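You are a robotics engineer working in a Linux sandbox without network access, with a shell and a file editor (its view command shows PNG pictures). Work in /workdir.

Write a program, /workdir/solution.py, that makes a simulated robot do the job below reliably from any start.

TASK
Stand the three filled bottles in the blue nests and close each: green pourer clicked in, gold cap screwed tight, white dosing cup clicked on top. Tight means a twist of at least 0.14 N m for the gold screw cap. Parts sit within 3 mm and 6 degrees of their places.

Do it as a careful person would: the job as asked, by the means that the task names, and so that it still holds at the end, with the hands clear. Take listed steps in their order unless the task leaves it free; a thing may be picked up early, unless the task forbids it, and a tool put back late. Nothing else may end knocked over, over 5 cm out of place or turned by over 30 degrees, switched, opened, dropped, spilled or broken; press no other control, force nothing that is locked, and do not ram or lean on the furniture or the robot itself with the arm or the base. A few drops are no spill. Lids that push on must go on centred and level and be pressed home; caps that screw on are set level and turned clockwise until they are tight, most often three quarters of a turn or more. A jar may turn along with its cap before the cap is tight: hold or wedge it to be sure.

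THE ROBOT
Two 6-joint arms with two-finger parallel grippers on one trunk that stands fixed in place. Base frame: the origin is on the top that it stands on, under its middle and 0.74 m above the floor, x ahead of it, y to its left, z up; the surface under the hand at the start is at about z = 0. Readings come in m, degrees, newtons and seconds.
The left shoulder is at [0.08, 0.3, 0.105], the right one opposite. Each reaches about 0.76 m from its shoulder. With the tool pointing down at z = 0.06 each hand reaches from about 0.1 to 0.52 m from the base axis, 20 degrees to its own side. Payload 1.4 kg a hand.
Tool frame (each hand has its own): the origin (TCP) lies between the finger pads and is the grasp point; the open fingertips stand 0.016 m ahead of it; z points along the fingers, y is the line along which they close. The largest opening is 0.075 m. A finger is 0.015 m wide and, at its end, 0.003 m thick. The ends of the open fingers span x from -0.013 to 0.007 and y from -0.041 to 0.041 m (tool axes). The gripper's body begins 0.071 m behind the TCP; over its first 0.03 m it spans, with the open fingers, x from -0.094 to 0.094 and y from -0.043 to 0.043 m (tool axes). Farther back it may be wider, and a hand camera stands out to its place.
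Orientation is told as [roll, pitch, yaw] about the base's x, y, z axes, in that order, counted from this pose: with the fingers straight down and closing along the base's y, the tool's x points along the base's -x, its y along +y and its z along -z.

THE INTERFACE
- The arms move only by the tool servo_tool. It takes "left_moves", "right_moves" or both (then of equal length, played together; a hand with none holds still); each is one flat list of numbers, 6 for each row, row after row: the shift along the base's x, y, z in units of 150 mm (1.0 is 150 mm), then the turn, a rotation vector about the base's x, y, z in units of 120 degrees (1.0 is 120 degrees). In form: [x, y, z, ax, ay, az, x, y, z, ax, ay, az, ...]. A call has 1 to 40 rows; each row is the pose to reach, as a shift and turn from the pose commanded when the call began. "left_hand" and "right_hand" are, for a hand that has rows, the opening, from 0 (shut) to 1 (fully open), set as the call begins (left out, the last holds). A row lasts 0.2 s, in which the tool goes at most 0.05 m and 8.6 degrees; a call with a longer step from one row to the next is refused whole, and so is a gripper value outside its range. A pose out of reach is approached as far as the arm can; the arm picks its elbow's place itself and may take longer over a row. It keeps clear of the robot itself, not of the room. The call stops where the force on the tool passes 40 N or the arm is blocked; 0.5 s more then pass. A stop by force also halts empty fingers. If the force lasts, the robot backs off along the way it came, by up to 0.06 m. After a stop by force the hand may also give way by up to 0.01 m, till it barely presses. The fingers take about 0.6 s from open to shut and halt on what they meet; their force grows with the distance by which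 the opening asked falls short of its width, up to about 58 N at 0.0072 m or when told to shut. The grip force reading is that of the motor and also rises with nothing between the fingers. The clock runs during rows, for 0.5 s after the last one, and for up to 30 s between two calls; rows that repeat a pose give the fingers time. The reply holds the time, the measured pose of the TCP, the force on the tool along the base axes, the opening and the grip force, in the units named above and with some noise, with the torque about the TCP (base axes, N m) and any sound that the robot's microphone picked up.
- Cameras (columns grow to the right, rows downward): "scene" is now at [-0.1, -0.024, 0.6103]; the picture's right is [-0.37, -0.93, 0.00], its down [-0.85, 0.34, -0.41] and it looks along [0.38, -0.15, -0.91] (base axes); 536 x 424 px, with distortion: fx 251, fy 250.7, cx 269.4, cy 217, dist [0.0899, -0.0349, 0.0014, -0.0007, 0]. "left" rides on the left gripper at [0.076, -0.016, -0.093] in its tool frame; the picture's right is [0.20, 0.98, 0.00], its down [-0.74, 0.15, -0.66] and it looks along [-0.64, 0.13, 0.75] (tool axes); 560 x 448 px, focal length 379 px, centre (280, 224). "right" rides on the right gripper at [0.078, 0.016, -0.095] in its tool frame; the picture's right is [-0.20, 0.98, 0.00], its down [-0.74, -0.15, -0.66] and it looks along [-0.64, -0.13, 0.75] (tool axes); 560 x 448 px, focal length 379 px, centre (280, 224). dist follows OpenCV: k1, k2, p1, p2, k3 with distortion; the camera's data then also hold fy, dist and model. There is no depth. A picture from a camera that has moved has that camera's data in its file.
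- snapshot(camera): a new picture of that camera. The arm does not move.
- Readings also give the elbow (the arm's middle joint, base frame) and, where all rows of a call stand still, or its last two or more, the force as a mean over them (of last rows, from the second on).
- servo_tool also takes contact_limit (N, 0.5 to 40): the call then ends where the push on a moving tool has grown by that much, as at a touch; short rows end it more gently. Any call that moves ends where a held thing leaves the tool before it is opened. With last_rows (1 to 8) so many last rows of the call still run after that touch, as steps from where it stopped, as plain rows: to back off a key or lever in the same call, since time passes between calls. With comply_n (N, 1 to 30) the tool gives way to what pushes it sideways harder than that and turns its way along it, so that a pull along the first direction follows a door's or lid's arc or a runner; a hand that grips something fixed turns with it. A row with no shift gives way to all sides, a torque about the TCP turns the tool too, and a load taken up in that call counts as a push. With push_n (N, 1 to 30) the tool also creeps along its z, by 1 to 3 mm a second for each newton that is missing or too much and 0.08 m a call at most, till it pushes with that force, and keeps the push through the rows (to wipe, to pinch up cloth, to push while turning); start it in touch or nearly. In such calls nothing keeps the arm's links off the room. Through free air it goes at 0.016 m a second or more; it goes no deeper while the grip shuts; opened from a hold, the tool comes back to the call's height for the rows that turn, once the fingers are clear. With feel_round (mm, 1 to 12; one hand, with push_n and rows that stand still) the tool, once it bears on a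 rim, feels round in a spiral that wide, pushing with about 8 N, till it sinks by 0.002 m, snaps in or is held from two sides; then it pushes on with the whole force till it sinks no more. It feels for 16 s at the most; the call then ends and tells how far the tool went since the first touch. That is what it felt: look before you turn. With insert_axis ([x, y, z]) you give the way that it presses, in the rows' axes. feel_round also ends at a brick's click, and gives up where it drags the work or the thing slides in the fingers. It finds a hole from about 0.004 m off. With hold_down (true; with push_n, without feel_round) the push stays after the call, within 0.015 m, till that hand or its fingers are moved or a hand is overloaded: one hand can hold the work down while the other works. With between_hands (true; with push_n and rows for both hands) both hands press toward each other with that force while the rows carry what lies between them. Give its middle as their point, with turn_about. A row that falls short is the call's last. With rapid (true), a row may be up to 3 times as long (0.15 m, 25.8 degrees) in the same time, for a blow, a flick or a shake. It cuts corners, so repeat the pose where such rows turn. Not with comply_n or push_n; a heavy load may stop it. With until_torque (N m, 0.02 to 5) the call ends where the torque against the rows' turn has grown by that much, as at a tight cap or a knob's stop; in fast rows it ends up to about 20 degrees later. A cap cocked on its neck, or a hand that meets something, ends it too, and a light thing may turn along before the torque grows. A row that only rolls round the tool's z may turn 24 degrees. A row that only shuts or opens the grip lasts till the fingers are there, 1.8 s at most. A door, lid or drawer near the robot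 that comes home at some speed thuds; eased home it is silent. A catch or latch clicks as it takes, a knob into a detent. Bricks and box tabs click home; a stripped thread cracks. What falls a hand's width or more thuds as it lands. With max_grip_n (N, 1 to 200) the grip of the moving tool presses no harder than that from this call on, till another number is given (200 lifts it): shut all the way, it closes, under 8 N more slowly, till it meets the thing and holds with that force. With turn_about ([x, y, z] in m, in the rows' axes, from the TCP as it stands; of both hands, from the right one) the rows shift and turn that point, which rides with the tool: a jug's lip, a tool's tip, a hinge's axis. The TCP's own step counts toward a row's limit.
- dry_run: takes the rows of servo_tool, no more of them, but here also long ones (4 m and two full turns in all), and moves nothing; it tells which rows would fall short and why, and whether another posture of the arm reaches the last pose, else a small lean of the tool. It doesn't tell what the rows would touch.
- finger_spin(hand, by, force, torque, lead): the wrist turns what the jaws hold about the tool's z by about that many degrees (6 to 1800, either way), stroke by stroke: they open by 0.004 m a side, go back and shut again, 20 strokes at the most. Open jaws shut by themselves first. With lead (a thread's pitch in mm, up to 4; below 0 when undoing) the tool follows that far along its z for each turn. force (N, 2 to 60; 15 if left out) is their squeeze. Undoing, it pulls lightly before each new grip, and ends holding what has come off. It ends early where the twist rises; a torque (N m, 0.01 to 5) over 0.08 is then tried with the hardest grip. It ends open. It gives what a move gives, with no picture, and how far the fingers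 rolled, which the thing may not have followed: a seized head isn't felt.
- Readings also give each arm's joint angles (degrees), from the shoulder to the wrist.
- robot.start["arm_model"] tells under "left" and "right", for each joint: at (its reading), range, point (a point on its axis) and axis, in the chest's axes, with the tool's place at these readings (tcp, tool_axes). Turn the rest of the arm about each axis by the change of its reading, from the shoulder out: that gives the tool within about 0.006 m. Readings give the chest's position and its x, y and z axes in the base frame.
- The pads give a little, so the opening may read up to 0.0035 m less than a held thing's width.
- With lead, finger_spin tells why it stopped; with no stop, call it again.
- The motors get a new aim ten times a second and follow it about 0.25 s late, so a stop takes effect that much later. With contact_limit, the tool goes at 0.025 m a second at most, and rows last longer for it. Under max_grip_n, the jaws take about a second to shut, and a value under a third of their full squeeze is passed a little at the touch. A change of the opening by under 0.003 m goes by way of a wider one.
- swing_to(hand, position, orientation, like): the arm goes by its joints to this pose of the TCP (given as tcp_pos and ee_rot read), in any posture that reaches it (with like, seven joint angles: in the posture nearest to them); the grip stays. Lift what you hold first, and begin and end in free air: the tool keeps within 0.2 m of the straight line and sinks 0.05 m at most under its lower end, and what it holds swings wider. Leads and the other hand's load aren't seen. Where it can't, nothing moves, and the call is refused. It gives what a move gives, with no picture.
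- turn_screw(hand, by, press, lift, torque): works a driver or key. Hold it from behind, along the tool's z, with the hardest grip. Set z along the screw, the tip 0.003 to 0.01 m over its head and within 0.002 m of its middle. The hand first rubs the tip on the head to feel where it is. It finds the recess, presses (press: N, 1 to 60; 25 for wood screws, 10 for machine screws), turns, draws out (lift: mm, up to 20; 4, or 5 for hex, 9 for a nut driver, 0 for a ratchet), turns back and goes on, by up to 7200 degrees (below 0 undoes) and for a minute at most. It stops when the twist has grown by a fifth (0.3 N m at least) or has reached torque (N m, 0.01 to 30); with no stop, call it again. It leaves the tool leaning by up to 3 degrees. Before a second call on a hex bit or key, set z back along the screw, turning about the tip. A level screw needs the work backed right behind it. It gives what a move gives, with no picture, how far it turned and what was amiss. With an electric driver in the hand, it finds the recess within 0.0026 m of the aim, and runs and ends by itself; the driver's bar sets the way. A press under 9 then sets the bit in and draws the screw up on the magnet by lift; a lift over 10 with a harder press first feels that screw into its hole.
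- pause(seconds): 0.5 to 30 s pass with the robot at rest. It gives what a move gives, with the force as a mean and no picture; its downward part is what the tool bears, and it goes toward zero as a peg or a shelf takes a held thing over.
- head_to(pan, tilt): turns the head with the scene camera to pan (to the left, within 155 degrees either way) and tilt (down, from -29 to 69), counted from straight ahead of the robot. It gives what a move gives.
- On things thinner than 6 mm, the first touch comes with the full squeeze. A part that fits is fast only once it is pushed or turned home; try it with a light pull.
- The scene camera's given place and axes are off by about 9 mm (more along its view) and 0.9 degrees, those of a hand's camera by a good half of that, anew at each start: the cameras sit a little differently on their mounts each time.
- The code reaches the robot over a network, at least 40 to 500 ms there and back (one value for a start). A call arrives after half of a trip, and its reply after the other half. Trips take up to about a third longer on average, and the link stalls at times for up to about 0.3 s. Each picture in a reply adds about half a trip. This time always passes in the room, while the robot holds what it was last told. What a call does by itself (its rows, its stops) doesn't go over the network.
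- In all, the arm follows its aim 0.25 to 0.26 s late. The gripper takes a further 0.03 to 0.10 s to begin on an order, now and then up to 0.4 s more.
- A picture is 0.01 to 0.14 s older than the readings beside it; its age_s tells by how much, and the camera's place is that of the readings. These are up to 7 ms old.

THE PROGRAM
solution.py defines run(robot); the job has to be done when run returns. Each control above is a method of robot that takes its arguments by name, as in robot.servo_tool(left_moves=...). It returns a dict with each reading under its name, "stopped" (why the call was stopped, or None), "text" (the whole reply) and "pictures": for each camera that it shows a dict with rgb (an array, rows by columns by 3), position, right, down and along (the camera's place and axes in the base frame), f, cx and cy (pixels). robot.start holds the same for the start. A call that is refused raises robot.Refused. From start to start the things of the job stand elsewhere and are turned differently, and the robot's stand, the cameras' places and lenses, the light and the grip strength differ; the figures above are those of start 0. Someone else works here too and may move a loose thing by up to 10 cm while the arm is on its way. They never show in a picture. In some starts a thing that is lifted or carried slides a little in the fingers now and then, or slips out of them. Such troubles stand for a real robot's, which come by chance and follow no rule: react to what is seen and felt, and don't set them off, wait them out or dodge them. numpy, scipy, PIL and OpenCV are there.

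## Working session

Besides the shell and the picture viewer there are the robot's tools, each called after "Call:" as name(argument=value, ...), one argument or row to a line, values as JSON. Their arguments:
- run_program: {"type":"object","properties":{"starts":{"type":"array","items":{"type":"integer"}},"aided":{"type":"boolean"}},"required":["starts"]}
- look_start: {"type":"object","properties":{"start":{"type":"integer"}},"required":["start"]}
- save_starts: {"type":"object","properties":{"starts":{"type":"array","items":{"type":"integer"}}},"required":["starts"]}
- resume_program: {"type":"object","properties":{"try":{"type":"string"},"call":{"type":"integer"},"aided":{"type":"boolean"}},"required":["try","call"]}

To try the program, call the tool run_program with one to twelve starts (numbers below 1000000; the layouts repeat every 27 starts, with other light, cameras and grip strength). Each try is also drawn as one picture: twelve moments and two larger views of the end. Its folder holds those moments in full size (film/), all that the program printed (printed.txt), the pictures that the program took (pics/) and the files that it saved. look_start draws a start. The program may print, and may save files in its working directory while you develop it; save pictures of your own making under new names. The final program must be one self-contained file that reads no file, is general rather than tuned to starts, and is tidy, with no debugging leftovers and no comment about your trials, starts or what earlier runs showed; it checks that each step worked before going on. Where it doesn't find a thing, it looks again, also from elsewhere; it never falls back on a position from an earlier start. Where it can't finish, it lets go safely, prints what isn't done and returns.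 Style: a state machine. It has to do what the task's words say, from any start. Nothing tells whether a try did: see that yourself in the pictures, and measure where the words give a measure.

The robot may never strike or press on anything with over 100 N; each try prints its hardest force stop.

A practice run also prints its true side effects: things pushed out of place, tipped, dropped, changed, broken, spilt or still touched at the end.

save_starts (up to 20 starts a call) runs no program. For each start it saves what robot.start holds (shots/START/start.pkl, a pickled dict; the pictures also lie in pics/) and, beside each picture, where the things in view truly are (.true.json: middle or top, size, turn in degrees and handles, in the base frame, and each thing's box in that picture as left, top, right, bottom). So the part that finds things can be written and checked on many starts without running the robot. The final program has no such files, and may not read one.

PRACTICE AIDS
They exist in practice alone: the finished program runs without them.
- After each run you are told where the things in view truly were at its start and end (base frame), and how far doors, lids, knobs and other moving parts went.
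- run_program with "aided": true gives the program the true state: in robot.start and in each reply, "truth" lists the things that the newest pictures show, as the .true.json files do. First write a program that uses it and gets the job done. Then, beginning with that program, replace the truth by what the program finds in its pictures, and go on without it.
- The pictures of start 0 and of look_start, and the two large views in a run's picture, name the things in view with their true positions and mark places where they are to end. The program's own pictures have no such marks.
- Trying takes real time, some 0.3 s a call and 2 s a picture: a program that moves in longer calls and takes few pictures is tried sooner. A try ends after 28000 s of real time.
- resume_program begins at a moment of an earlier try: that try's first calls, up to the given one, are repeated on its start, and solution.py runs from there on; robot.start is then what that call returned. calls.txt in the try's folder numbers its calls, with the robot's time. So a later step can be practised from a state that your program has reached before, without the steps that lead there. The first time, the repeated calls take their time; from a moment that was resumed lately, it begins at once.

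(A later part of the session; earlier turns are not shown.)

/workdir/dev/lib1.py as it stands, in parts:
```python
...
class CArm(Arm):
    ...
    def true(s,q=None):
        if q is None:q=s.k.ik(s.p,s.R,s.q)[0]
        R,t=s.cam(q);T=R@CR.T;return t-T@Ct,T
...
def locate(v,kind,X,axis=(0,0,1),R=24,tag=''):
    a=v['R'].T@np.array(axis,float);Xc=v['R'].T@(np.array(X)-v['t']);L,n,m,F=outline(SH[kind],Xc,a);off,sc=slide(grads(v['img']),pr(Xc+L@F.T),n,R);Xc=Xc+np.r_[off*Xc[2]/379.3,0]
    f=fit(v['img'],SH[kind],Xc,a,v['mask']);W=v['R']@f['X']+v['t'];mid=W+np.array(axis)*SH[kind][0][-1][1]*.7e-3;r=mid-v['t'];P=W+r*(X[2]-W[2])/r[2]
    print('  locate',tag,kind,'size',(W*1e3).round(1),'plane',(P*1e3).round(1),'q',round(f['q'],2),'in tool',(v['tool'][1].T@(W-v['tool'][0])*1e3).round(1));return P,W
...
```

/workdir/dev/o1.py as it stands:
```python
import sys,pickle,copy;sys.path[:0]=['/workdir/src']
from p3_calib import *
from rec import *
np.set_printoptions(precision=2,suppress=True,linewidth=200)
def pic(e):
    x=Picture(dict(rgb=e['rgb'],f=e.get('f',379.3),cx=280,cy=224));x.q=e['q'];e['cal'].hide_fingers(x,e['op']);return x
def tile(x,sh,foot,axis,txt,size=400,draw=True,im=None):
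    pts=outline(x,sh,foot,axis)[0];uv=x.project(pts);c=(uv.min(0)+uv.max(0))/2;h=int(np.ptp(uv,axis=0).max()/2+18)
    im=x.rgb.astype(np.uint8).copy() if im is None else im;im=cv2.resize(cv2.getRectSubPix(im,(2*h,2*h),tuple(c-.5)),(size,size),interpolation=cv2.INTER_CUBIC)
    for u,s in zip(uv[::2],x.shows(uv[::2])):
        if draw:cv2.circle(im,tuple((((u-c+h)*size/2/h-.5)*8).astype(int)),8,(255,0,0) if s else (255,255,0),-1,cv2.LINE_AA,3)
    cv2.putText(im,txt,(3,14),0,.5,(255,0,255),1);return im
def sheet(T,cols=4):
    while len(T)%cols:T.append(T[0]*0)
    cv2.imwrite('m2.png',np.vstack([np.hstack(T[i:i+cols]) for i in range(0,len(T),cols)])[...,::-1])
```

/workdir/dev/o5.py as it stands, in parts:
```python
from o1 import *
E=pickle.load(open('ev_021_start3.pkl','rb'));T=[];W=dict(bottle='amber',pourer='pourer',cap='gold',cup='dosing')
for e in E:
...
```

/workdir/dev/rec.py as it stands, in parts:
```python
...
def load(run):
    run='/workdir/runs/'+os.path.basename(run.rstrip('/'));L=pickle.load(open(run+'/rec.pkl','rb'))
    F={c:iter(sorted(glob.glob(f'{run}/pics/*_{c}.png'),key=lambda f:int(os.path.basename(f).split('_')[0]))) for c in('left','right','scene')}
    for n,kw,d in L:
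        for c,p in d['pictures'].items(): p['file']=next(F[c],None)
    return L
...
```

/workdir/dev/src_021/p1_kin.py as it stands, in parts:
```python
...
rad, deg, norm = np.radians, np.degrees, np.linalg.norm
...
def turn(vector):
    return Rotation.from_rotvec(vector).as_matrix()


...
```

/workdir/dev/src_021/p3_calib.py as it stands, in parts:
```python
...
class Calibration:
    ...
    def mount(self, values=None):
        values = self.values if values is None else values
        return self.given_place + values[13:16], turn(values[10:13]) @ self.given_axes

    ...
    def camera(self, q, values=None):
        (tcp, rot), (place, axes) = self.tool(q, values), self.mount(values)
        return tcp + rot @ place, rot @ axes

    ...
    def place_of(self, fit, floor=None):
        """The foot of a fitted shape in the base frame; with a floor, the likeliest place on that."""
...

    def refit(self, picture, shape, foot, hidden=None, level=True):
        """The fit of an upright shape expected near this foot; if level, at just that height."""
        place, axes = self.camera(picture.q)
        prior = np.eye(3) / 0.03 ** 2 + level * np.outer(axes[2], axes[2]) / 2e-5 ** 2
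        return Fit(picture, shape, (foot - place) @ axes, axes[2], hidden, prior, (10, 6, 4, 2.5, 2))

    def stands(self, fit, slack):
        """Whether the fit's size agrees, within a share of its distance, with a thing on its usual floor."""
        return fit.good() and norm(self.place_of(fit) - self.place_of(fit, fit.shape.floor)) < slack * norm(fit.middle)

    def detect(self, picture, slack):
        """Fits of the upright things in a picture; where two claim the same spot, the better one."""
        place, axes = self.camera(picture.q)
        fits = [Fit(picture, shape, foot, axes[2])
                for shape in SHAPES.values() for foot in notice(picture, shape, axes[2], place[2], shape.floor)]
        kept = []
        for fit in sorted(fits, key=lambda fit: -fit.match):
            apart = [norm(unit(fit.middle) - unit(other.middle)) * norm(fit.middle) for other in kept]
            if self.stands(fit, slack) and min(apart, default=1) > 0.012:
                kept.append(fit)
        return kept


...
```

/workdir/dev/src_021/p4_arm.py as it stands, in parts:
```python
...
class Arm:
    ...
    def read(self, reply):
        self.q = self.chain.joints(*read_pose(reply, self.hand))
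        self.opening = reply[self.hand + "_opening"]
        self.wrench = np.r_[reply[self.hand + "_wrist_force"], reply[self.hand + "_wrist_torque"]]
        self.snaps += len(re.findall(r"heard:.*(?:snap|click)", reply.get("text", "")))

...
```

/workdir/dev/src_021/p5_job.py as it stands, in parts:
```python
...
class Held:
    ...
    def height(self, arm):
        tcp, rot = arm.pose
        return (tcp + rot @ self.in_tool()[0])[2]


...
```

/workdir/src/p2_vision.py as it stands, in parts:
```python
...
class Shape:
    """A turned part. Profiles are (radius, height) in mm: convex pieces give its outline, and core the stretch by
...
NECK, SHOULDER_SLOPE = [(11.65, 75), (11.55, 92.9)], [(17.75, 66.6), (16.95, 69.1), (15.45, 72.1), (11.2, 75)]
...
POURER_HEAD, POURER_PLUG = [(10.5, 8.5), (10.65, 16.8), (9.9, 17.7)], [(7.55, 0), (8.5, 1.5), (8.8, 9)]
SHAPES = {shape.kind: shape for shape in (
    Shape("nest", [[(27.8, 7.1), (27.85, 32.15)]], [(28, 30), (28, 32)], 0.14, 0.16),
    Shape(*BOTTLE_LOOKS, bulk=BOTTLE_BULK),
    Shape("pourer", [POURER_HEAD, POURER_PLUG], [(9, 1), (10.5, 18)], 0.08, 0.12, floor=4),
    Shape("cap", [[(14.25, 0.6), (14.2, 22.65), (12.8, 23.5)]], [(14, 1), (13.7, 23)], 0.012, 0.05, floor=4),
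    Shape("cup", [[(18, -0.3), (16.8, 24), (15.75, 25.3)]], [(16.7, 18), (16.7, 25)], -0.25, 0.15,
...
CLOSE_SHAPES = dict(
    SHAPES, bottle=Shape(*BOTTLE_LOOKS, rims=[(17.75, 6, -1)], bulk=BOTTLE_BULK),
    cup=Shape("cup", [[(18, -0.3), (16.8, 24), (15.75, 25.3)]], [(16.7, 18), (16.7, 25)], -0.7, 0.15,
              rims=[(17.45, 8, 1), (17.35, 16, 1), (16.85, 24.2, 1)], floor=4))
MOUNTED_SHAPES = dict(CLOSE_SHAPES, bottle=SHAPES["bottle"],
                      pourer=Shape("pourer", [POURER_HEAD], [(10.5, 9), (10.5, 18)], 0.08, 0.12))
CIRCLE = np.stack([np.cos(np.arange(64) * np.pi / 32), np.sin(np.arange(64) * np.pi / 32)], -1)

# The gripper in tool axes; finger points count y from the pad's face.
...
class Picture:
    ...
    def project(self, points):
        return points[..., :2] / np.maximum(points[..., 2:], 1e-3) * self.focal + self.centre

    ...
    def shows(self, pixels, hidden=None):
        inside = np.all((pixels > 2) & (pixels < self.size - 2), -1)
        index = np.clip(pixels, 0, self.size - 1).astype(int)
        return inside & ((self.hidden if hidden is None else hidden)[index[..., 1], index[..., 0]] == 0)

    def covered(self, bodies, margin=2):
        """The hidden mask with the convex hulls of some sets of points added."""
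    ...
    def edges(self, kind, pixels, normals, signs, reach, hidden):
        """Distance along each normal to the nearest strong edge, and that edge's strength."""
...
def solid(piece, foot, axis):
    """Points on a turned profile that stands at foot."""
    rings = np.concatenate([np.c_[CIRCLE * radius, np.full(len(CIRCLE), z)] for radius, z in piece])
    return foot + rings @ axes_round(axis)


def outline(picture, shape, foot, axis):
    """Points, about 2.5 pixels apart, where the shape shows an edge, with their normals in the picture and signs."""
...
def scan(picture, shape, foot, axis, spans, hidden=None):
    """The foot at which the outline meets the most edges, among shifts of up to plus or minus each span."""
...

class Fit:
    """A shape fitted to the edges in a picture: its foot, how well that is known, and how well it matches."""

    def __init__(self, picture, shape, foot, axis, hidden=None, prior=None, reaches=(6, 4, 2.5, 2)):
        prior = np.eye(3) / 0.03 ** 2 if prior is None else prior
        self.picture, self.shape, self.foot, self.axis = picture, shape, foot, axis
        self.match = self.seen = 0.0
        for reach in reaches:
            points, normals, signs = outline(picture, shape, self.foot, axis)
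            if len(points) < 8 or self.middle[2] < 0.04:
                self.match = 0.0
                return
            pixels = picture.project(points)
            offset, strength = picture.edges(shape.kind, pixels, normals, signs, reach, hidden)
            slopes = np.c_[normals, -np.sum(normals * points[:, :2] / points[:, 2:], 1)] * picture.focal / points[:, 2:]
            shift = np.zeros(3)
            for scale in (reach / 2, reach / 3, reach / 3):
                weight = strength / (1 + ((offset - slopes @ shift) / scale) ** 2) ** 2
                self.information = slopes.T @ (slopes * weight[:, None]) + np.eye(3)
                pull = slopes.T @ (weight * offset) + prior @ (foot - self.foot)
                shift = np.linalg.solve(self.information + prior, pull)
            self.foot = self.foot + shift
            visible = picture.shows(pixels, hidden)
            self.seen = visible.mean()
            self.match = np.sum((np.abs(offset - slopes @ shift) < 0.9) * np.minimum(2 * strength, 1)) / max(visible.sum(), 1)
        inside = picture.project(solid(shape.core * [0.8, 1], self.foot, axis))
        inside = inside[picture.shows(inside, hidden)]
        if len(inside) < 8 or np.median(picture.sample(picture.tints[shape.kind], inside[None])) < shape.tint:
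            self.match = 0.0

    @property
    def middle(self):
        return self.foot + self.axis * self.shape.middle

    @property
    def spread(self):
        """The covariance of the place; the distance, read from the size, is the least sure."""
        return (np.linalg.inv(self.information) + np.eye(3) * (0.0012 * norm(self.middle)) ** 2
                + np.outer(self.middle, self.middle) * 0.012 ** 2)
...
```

View /workdir/dev/m2.png

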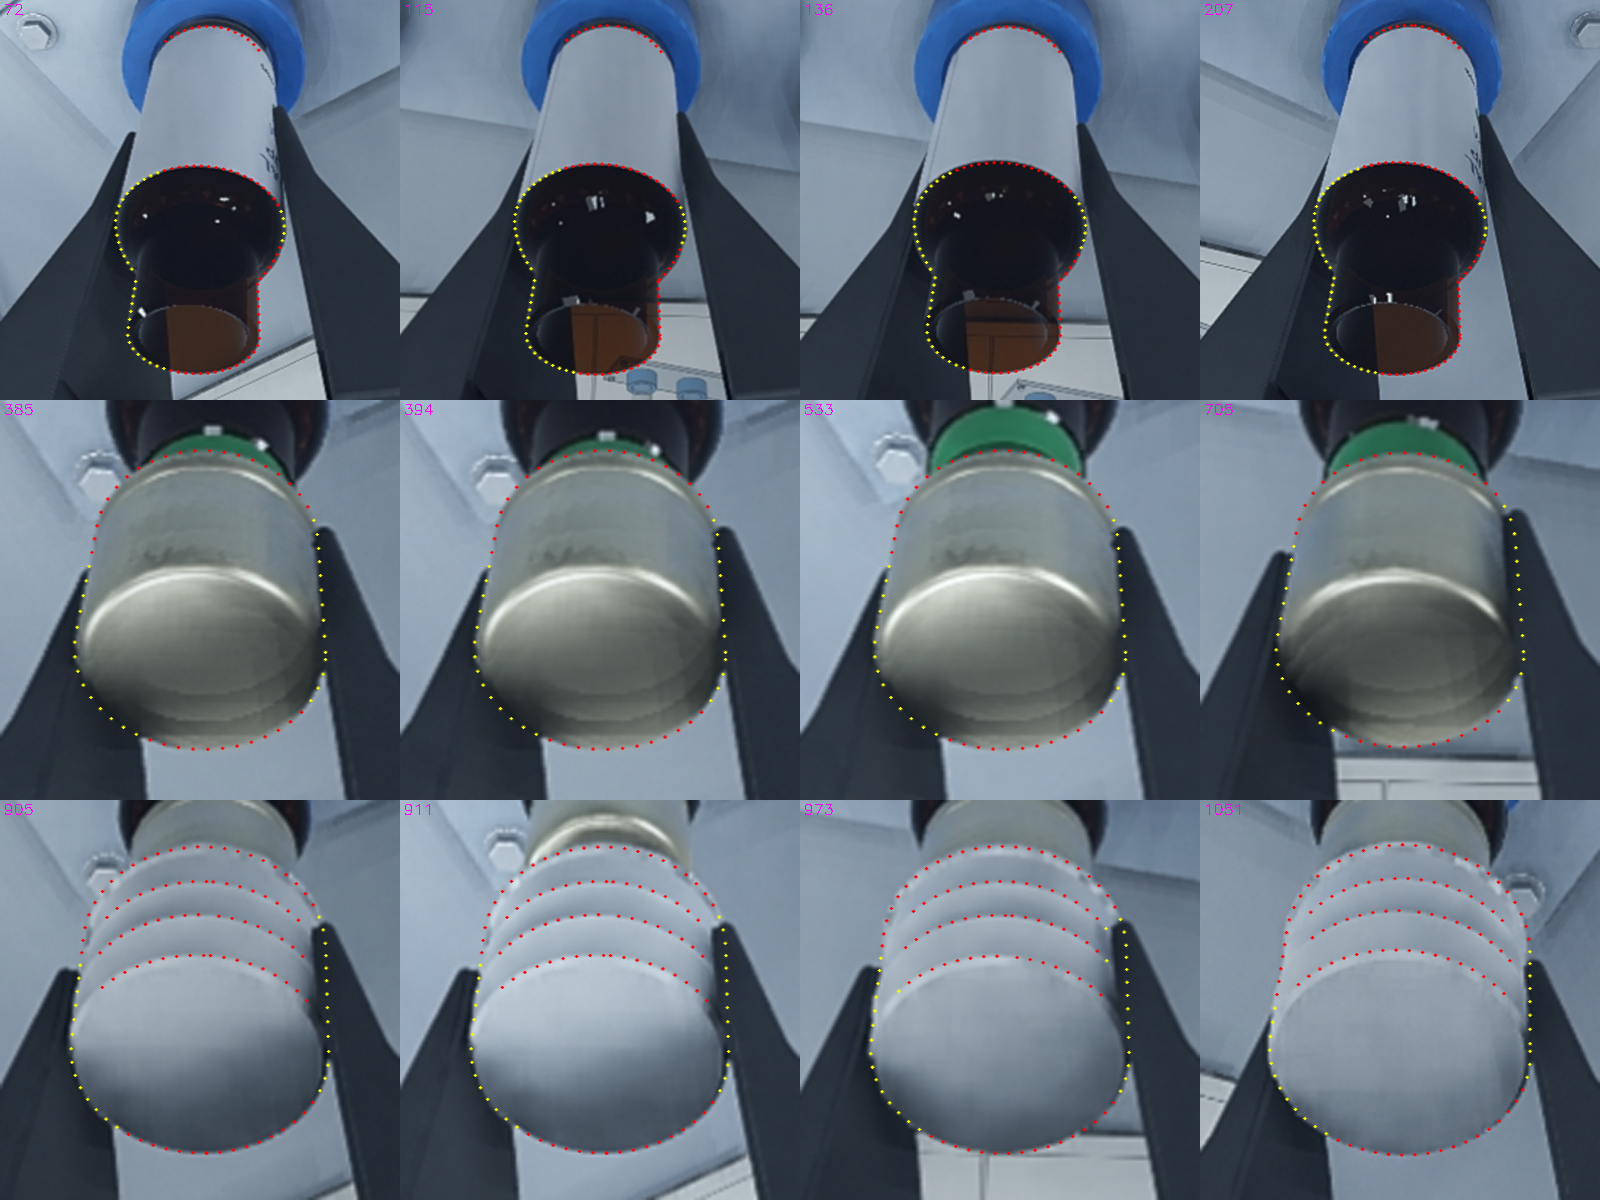

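```bash
cd /workdir/dev && cat > o6.py <<'EOF'
from o1 import *
E=pickle.load(open('ev_021_start3.pkl','rb'));T=[];W=dict(bottle='amber',pourer='pourer',cap='gold',cup='dosing');last=-99
SEAT=dict(bottle=.008,pourer=.092,cap=.0895,cup=.0895)
def look(x,c,sh,foot,hid,level,dz=.0):
    pl,ax=c.camera(x.q);f0=(foot-pl)@ax;sp=ax*np.array([[.005],[.005],[dz]])
    f1=scan(x,sh,f0,ax[2],sp[:2+(dz>0)],hid)
    return Fit(x,sh,f1,ax[2],hid,np.eye(3)/.03**2+level*np.outer(ax[2],ax[2])/2e-5**2,(2.5,2,2))
for e in E:
    if e['what'] not in('mounted','align'):continue
    if e['what']=='align' and e['i']-last<25:continue
    last=e['i'];x=pic(e);c=e['cal'];k=e['kind'];pl,ax=c.camera(x.q);mp,ma=c.mount();n=e['nest']*[1,1,0];B=[]
    on=lambda sh,z:[(solid(p,n+UP*z,UP)-pl)@ax for p in sh.bulk]
    if e['what']=='align':
        sh=CLOSE_SHAPES[k];f=Fit(x,sh,scan(x,sh,e['foot'],e['axis'],np.array([e['axis']*.012,ma[0]*.007,ma[1]*.0015])),e['axis'],reaches=(2.5,2,2));B=[solid(p,f.foot,f.axis) for p in sh.bulk]
    for j in list(SEAT)[1:list(SEAT).index(k)+(e['what']=='mounted')]:B+=on(SHAPES[j],SEAT[j])
    o=f"{e['i']} {e['what'][:3]} {k:6}";full=k!='bottle' or e['what']=='mounted'
    for sh,z,hid in [(SHAPES['nest'],0,x.covered(B+(on(SHAPES['bottle'],.008) if full else []),4))]+[(SHAPES['bottle'],.008,x.covered(B,4))]*full:
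        a,b=(look(x,c,sh,n+UP*z,hid,l) for l in(1,0));o+=f" |{sh.kind[:3]} m{a.match:.2f} s{a.seen:.2f} {np.round((c.place_of(a)-n)[:2]*1e3,1)} free {np.round((c.place_of(b)-n-UP*z)*1e3,1)}"
    if e['what']=='mounted' and k!='bottle':
        f=look(x,c,MOUNTED_SHAPES[k],n+UP*(SEAT[k]+.002),None,0,.006);w=c.place_of(f);t=min([t for t in e['truth'] if W[k] in t['name']],key=lambda t:norm(t['centre']-w))
        ce=c.place_of(a)*[1,1,0];ray=w+UP*f.shape.middle-pl;near=pl+ray*((ce-pl)[:2]@ray[:2])/(ray[:2]@ray[:2])-UP*f.shape.middle
        o+=f" |own m{f.match:.2f} {np.round((w-n)*1e3,1)} axis {np.round((near-ce)*1e3,1)} T{t['foot_top_z'][0]}"
    print(o)
EOF
python o6.py | sed 's/  */ /g;s/\[ /[/g'
```

```text
67 ali bottle |nes m0.97 s0.72 [-0.8 -0.4] free [-0.8 -0.4 -0.1]
88 mou bottle |nes m0.98 s0.72 [-0.6 -0.1] free [-0.6 -0.2 -0.2] |bot m0.76 s1.00 [0.4 -0.3] free [1.1 -0.8 -1.8]
115 ali bottle |nes m1.00 s0.69 [-1. -0.1] free [-1. -0.1 0.1]
151 mou bottle |nes m0.98 s0.72 [-1. 0.1] free [-1.1 0.1 0.5] |bot m1.00 s1.00 [0.8 0.3] free [1.4 0.4 -1.2]
178 ali bottle |nes m1.00 s0.70 [-1.4 -0.2] free [-1.7 -0.3 0.9]
207 ali bottle |nes m0.99 s0.69 [-1.3 0.2] free [-1.6 0.1 1. ]
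224 mou bottle |nes m0.99 s0.72 [-1.2 0.4] free [-1.4 0.2 1.6] |bot m1.00 s1.00 [-0.6 -0. ] free [-0.5 0. -0.3]
252 ali pourer |nes m0.94 s0.72 [-0.5 -0.6] free [-0.5 -0.6 -0.1] |bot m0.99 s0.71 [0.5 -0.8] free [1. -1.2 -1.6]
260 mou pourer |nes m0.96 s0.72 [-0.6 -0.3] free [-0.6 -0.3 0. ] |bot m0.98 s0.63 [0.7 -0.7] free [1.3 -1.1 -1.6] |own m0.99 [1.5 -0.8 90.8] axis [0.2 0.3 91.8] T0.092
297 ali pourer |nes m0.98 s0.71 [-0. -0.5] free [-0.2 -0.5 0.7] |bot m1.00 s0.74 [1.6 -0.3] free [2. -0.3 -1.2]
317 mou pourer |nes m0.99 s0.71 [-0.4 -0.8] free [-0.6 -0.8 0.6] |bot m1.01 s0.64 [1.2 -1.1] free [1.6 -1. -0.9] |own m1.00 [1.5 -1.1 91.6] axis [0. -0.1 92. ] T0.092
344 ali pourer |nes m1.00 s0.71 [-0.1 0.2] free [-0.3 0. 1.4] |bot m0.99 s0.71 [0.4 -0.3] free [0.5 -0.2 -0.1]
359 mou pourer |nes m0.99 s0.72 [-0.9 0.3] free [-1.2 0.1 1.7] |bot m1.01 s0.64 [0.2 -0.4] free [0.2 -0.4 0.1] |own m1.00 [0. -0.7 92.6] axis [0.1 -0.3 92.2] T0.092
385 ali cap |nes m0.96 s0.71 [-0.5 -0.5] free [-0.6 -0.5 0.2] |bot m1.00 s0.61 [0.6 -1. ] free [1.1 -1.3 -1.4]
411 ali cap |nes m0.96 s0.71 [-0.4 -0. ] free [-0.4 0. 0.2] |bot m1.00 s0.62 [0.5 0.3] free [1.1 -0.1 -1.6]
439 ali cap |nes m0.95 s0.71 [-0.3 0.1] free [-0.3 0.1 0.2] |bot m1.00 s0.62 [1.3 -0.4] free [1.9 -0.8 -1.8]
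464 ali cap |nes m0.95 s0.71 [-0.7 -0.2] free [-0.8 -0.2 0.4] |bot m0.97 s0.63 [0.4 -1. ] free [0.8 -1.3 -1.4]
493 ali cap |nes m0.96 s0.71 [-0.3 -0. ] free [-0.4 -0. 0.3] |bot m1.00 s0.63 [1.3 -0.6] free [1.8 -0.9 -1.5]
518 ali cap |nes m0.97 s0.71 [-0.6 -0.3] free [-0.6 -0.3 0.3] |bot m1.00 s0.60 [0.6 -1. ] free [1.2 -1.4 -1.7]
542 mou cap |nes m0.95 s0.71 [-0.5 -0.4] free [-0.6 -0.3 0.6] |bot m0.94 s0.51 [0.9 -1.1] free [1.4 -1.5 -1.7] |own m0.80 [1. -1. 93.3] axis [0.1 0.2 93.3] T0.094
623 ali cap |nes m1.00 s0.71 [-0. -0.3] free [-0.2 -0.3 0.8] |bot m1.00 s0.63 [1.7 -0.6] free [2. -0.6 -0.9]
652 ali cap |nes m0.98 s0.71 [-0.4 -0.5] free [-0.5 -0.5 0.5] |bot m1.00 s0.62 [0.2 -0.6] free [0.6 -0.6 -1.1]
680 ali cap |nes m0.99 s0.72 [-0.3 -0.2] free [-0.5 -0.2 0.5] |bot m0.98 s0.60 [0.3 -0.2] free [0.7 -0.1 -0.8]
705 ali cap |nes m0.97 s0.71 [-0.8 -0.3] free [-1. -0.3 0.7] |bot m1.00 s0.63 [0.4 -0.4] free [0.8 -0.3 -0.8]
722 mou cap |nes m0.96 s0.72 [-0.7 -0.3] free [-0.9 -0.3 0.8] |bot m0.98 s0.51 [0.5 -0.2] free [0.8 -0.2 -0.8] |own m0.84 [0.3 -0.4 93.6] axis [0. -0.1 93.3] T0.094
782 mou cap |nes m0.97 s0.72 [-0.8 -0. ] free [-0.9 -0. 0.4] |bot m0.98 s0.51 [0.4 0.2] free [0.8 0.2 -1.2] |own m0.83 [0.2 0.3 88.9] axis [0. 0.1 88.5] T0.089
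810 ali cap |nes m0.99 s0.72 [-0.4 -0.1] free [-0.7 -0.2 1.3] |bot m1.00 s0.61 [0.8 -0.8] free [0.9 -0.7 -0.4]
834 mou cap |nes m0.96 s0.72 [-0.9 -0.1] free [-1.2 -0.3 1.6] |bot m1.00 s0.52 [0.7 -0.7] free [0.9 -0.6 -0.4] |own m0.90 [0.4 -1.1 94.1] axis [0.1 -0.3 93.4] T0.094
905 ali cup |nes m0.96 s0.71 [-0.1 -0.1] free [-0.1 -0.1 0.1] |bot m1.00 s0.51 [1.5 -0.2] free [2.2 -0.6 -1.9]
936 mou cup |nes m0.96 s0.72 [-0.5 -0.1] free [-0.6 -0.1 0.2] |bot m0.00 s0.33 [1.2 -0. ] free [1. 0.1 0.5] |own m0.82 [2.2 0. 90.1] axis [0.2 0.4 91.5] T0.091
963 ali cup |nes m0.98 s0.71 [-0.3 0.2] free [-0.4 0.1 0.6] |bot m1.00 s0.51 [0.8 0.4] free [1.2 0.5 -1.1]
988 mou cup |nes m1.02 s0.71 [-0.9 -0. ] free [-1.1 -0.1 1.1] |bot m0.00 s0.34 [0.6 -0.1] free [0.7 -0.1 -0.3] |own m0.77 [1. -0.3 90.4] axis [0. -0.2 91. ] T0.09
1015 ali cup |nes m1.01 s0.71 [-0. -0.2] free [-0.3 -0.3 1.3] |bot m1.00 s0.50 [1. 0.1] free [1.1 0.2 -0.3]
1040 ali cup |nes m1.01 s0.71 [-0.6 -0.5] free [-0.9 -0.6 1.2] |bot m1.00 s0.53 [-0.2 0. ] free [-0.1 0.1 -0.4]
1068 mou cup |nes m1.00 s0.71 [-0.5 -0.3] free [-0.8 -0.5 1.4] |bot m0.00 s0.35 [0.6 -0.7] free [0.5 -0.7 0.1] |own m0.80 [1. -1.1 90.6] axis [0.2 -0.4 91. ] T0.09
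```

```bash
cd /workdir && python - <<'EOF'
s=open('src/p2_vision.py').read()
a=s.index('class Fit:');b=s.index('        inside = picture.project(solid(shape.core')
s=s[:a]+'''class Fit:
    """A shape fitted to the edges in a picture: its foot and axis, how well they are known, and the match.

    If level, the foot keeps its height along the axis; lean is about how far the axis may be off."""

    def __init__(self, picture, shape, foot, axis, hidden=None, reaches=(2.5, 2, 2), level=False, lean=1e-5):
        prior = np.diag([0.03 ** -2] * 3 + [lean ** -2] * 3)
        prior[:3, :3] += level * np.outer(axis, axis) / 2e-5 ** 2
        self.picture, self.shape, self.foot, self.axis = picture, shape, foot, axis
        self.match = self.seen = 0.0
        moved = np.zeros(6)
        for reach in reaches:
            points, normals, signs = outline(picture, shape, self.foot, self.axis)
            if len(points) < 8 or self.middle[2] < 0.04:
                self.match = 0.0
                return
            pixels = picture.project(points)
            offset, strength = picture.edges(shape.kind, pixels, normals, signs, reach, hidden)
            slopes = np.c_[normals, -np.sum(normals * points[:, :2] / points[:, 2:], 1)] * picture.focal / points[:, 2:]
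            slopes = np.c_[slopes, np.cross(points - self.foot, slopes)]
            shift = np.zeros(6)
            for scale in (reach / 2, reach / 3, reach / 3):
                weight = strength / (1 + ((offset - slopes @ shift) / scale) ** 2) ** 2
                information = slopes.T @ (slopes * weight[:, None])
                shift = np.linalg.solve(information + prior, slopes.T @ (weight * offset) - prior @ moved)
            moved += shift
            self.foot, self.axis, self.information = foot + moved[:3], turn(moved[3:]) @ axis, information[:3, :3] + np.eye(3)
            visible = picture.shows(pixels, hidden)
            hits = (np.abs(offset - slopes @ shift) < 0.9) * np.minimum(2 * strength, 1)
            self.seen, self.match = visible.mean(), np.sum(hits * visible) / max(visible.sum(), 1)
'''+s[b:]
s=s.replace('solid(shape.core * [0.8, 1], self.foot, axis)','solid(shape.core * [0.8, 1], self.foot, self.axis)')
a=s.index('MOUNTED_SHAPES =');b=s.index('CIRCLE = np')
s=s[:a]+'''MOUNTED_SHAPES = dict(CLOSE_SHAPES, bottle=SHAPES["bottle"],
                      pourer=Shape("pourer", [POURER_HEAD], [(10.5, 9), (10.5, 18)], 0.08, 0.12))
SHOULDER_RING = Shape("bottle", [NECK, SHOULDER_SLOPE], [(19.5, 66), (19.5, 68)], 0.6, 0.45)
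'''+s[b:]
open('src/p2_vision.py','w').write(s)

s=open('src/p3_calib.py').read()
a=s.index('    def refit(');b=s.index('    def stands(')
s=s[:a]+'''    def locate(self, picture, shape, foot, aside, above, hidden=None, lean=1e-5):
        """The fit of an upright shape that stands within these distances of a spot; above = 0 fixes its height."""
        place, axes = self.camera(picture.q)
        spans = (axes * [[aside], [aside], [above]])[:3 if above else 2]
        rough = scan(picture, shape, (foot - place) @ axes, axes[2], spans, hidden)
        return Fit(picture, shape, rough, axes[2], hidden, level=not above, lean=lean)

'''+s[b:]
s=s.replace('fits = [Fit(picture, shape, foot, axes[2])\n','fits = [Fit(picture, shape, foot, axes[2], reaches=(6, 4, 2.5, 2))\n')
open('src/p3_calib.py','w').write(s)
EOF
cd dev; export OMP_NUM_THREADS=1; python v7.py | grep -v depth | cut -c1-330
cat > g2.py <<'EOF'
import json,glob,numpy as np
for s in range(27):
    T={}
    for f in glob.glob(f'/workdir/shots/{s}/**/*.true.json',recursive=True):
        d=json.load(open(f));d=d['things'] if isinstance(d,dict) else d
        for t in d:T[(t['name'],tuple(t['centre']))]=t
    L=[t for t in T.values() if t['name']=='leaflet']
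    if not L:print(s,'no leaflet');continue
    L=L[0];a=np.radians(L['yaw']);R=np.array([[np.cos(a),np.sin(a)],[-np.sin(a),np.cos(a)]]);o=[]
    for w in('amber','pourer','gold','dosing'):
        D=[np.linalg.norm(np.maximum(abs(R@(np.array(t['centre'])-L['centre'])[:2])-np.array(L['size'][:2])/2,0)) for t in T.values() if w in t['name']]
        o.append(f'{min(D,default=9)*1e3:.0f}')
    print(s,L['centre'][:2],L['yaw'],*o,end=' | ' if s%3<2 else '\n')
EOF
python g2.py
```

```text
018_start15 t=5 n=72 res [1.19 3.   5.27] off [ 0.48 -0.07  1.51 -0.86 -4.28 -1.51  0.07  0.11 -0.69  0.21 -0.24 -0.13] [ 8.28  1.81  5.63 -0.37]
  bot5(-5,2,-0) bot1(-8,6,0) bot1(-4,11,-0) cap7(-10,1,4) cap8(-10,0,4) cap6(-11,-0,4) cup6(-9,1,4) cup6(-11,0,4) cup5(-10,1,4) nes3(138,-148,0) nes3(138,-248,0) nes4(136,-349,-0) pou7(-10,1,4) pou6(-11,0,4) pou4(-11,-1,4) 
018_start25 t=5 n=69 res [0.96 1.75 4.83] off [ 0.63 -0.68 -0.86  1.56  4.27  0.47  0.06  0.05 -0.85  0.55  0.21 -0.19] [-5.21 -0.08  5.91 -0.7 ]
  bot6(8,-1,0) bot2(7,-2,0) bot7(7,2,-2) cap6(3,1,4) cap5(1,2,4) cap4(1,1,4) cup4(2,2,4) cup4(2,3,4) cup3(1,3,4) nes4(159,-149,0) nes3(159,-250,0) nes3(160,-350,0) pou8(2,1,4) pou6(2,1,4) pou4(1,1,4) 
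019_start1 t=5 n=61 res [1.03 2.16 3.59] off [ 0.09  0.26  1.07 -0.03  1.62 -0.92  0.01  0.04 -1.07  0.17  0.3  -0.27] [-0.06  2.29  3.69 -0.2 ]
  bot3(-7,-1,0) bot8(-8,-2,-2) bot5(-7,-1,0) cap4(-10,0,4) cap4(-10,0,4) cap3(-10,1,4) cup6(-10,-0,4) cup2(-12,1,4) cup1(-12,3,4) nes7(186,100,0) nes5(186,200,-0) nes4(187,299,-0) pou3(-10,-1,4) pou3(-10,-0,4) pou3(-11,-1,4) 
019_start3 t=6 n=82 res [1.06 2.55 4.03] off [ 0.74 -1.01  1.06  0.82 -4.16 -1.83  0.15  0.2  -0.18  0.19 -0.12  0.36] [ 4.05  6.68 -5.97 -0.86]
  bot4(-2,5,-0) bot4(-2,5,1) bot2(-2,6,0) cap7(-3,2,4) cap8(-3,3,4) cap7(-2,3,4) cup7(-3,3,4) cup6(-3,3,4) cup6(-3,3,4) nes6(192,-96,0) nes4(192,-196,-0) nes3(193,-296,-0) pou7(-4,2,4) pou5(-4,2,4) pou6(-2,3,4) 
019_start5 t=6 n=68 res [1.42 2.47 3.51] off [-0.11 -0.85 -1.91  0.84  1.85 -1.18  0.07  0.08  0.04 -0.1   0.62 -0.19] [ 2.13  2.84 -3.95 -0.85]
  bot4(12,2,-0) bot4(12,3,-0) bot2(11,3,-0) cap6(11,-1,4) cap6(11,-1,4) cap4(11,-1,4) cup5(11,-2,4) cup5(10,-2,4) cup8(10,-0,4) nes5(207,-149,0) nes4(206,-249,-0) nes3(206,-350,-0) pou5(10,-0,4) pou4(10,-1,4) pou3(9,-3,4) 
019_start8 t=4 n=67 res [1.39 2.14 3.39] off [-0.29  0.25  0.02 -2.06 -0.97 -0.11 -0.01 -0.   -0.8   0.17 -0.41  0.25] [-7.65  0.77 10.15  0.07]
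  bot2(-5,-0,0) bot3(-6,-4,0) bot7(-4,-4,-1) cap5(2,-4,4) cap6(3,-5,4) cap3(3,-6,4) cup5(3,-2,4) cup4(3,-2,4) cup3(4,-3,4) nes4(156,-154,0) nes3(154,-253,0) nes4(153,-352,-0) pou7(1,-5,4) pou5(3,-6,4) pou6(2,-6,4) 
019_start16 t=5 n=75 res [1.75 2.85 6.13] off [-0.69  0.61  1.43 -1.21  0.67 -0.16 -0.    0.15 -1.24 -0.4  -0.33  0.16] [-7.65  2.47  1.59 -1.19]
  bot5(-11,1,0) bot3(-13,-0,-0) bot2(-12,2,0) cap8(-7,-3,4) cap5(-7,-2,4) cap7(-7,-2,4) cup7(-7,-1,4) cup8(-7,-1,4) cup4(-6,-2,4) nes3(145,150,0) nes3(146,250,0) nes4(146,350,-0) pou7(-8,-4,4) pou6(-6,-3,4) pou3(-7,-4,4) 
019_start20 t=5 n=72 res [1.05 2.02 3.22] off [ 0.1  -0.78 -0.77  0.02  1.98 -1.99  0.13  0.15 -0.15  0.08 -0.33 -0.16] [ 1.78  0.05 -2.09 -0.41]
  bot2(8,-0,-0) bot1(9,3,-0) bot3(8,1,0) cap7(2,-3,4) cap6(3,-3,4) cap4(3,-2,4) cap1(-23,727,4) cup7(4,-3,4) cup7(3,-4,4) cup7(3,-3,4) cup1(209,195,4) nes5(201,-101,0) nes4(201,-202,0) nes5(200,-302,-0) pou5(2,-2,4) pou5(2,-4,4) pou2(3,-2,4) 
019_start22 t=5 n=70 res [1.2  2.18 2.76] off [ 0.11 -1.06 -1.01 -1.54 -2.55 -1.88  0.05  0.03 -0.17  0.39 -0.13  0.34] [ 3.14  6.63 -9.41 -0.22]
  bot5(12,-1,0) bot1(13,-1,-0) bot2(12,-1,-0) cap8(6,-2,4) cap7(6,-1,4) cap4(7,-2,4) cup7(6,-3,4) cup6(7,-2,4) cup7(7,-2,4) nes4(206,-101,-0) nes4(205,-202,0) nes2(204,-302,-0) pou5(6,-2,4) pou6(6,-2,4) pou2(6,-2,4) 
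019_start26 t=6 n=95 res [1.34 2.67 3.68] off [-0.1   0.49  2.18  2.71 -3.22 -1.21  0.02  0.04 -1.03 -0.64 -0.54 -0.12] [4.38 0.62 1.46 0.31]
  bot5(-14,7,0) bot4(-15,7,0) bot1(-15,12,-0) cap8(-10,7,4) cap7(-9,7,4) cap9(-11,8,4) cup5(-9,8,4) cup9(-10,8,4) cup9(-11,8,4) nes7(181,-93,0) nes5(182,-193,0) nes4(182,-293,0) pou9(-10,6,4) pou7(-10,6,4) pou6(-11,7,4) 
0 no leaflet
1 [0.492, 0.105] -94.0 152 240 174 109 | 2 [0.487, -0.145] -93.0 152 376 310 245
3 no leaflet
4 no leaflet
5 [0.407, -0.288] -92.0 223 245 181 121
6 [0.435, -0.102] -103.0 171 262 209 162 | 7 no leaflet
8 no leaflet
9 [0.447, -0.26] -101.0 106 277 211 220 | 10 no leaflet
11 [0.439, -0.183] -106.0 151 251 233 231
12 [0.481, -0.184] -81.0 156 408 342 276 | 13 no leaflet
14 no leaflet
15 no leaflet
16 no leaflet
17 [0.453, -0.159] -78.0 85 388 323 256
18 [0.499, -0.183] -97.0 134 298 232 167 | 19 [0.417, -0.328] -82.0 99 301 236 171 | 20 no leaflet
21 no leaflet
22 no leaflet
23 [0.466, -0.12] -82.0 62 347 281 216
24 [0.464, -0.217] -79.0 68 354 290 253 | 25 no leaflet
26 [0.396, -0.074] -92.0 51 214 179 166
```

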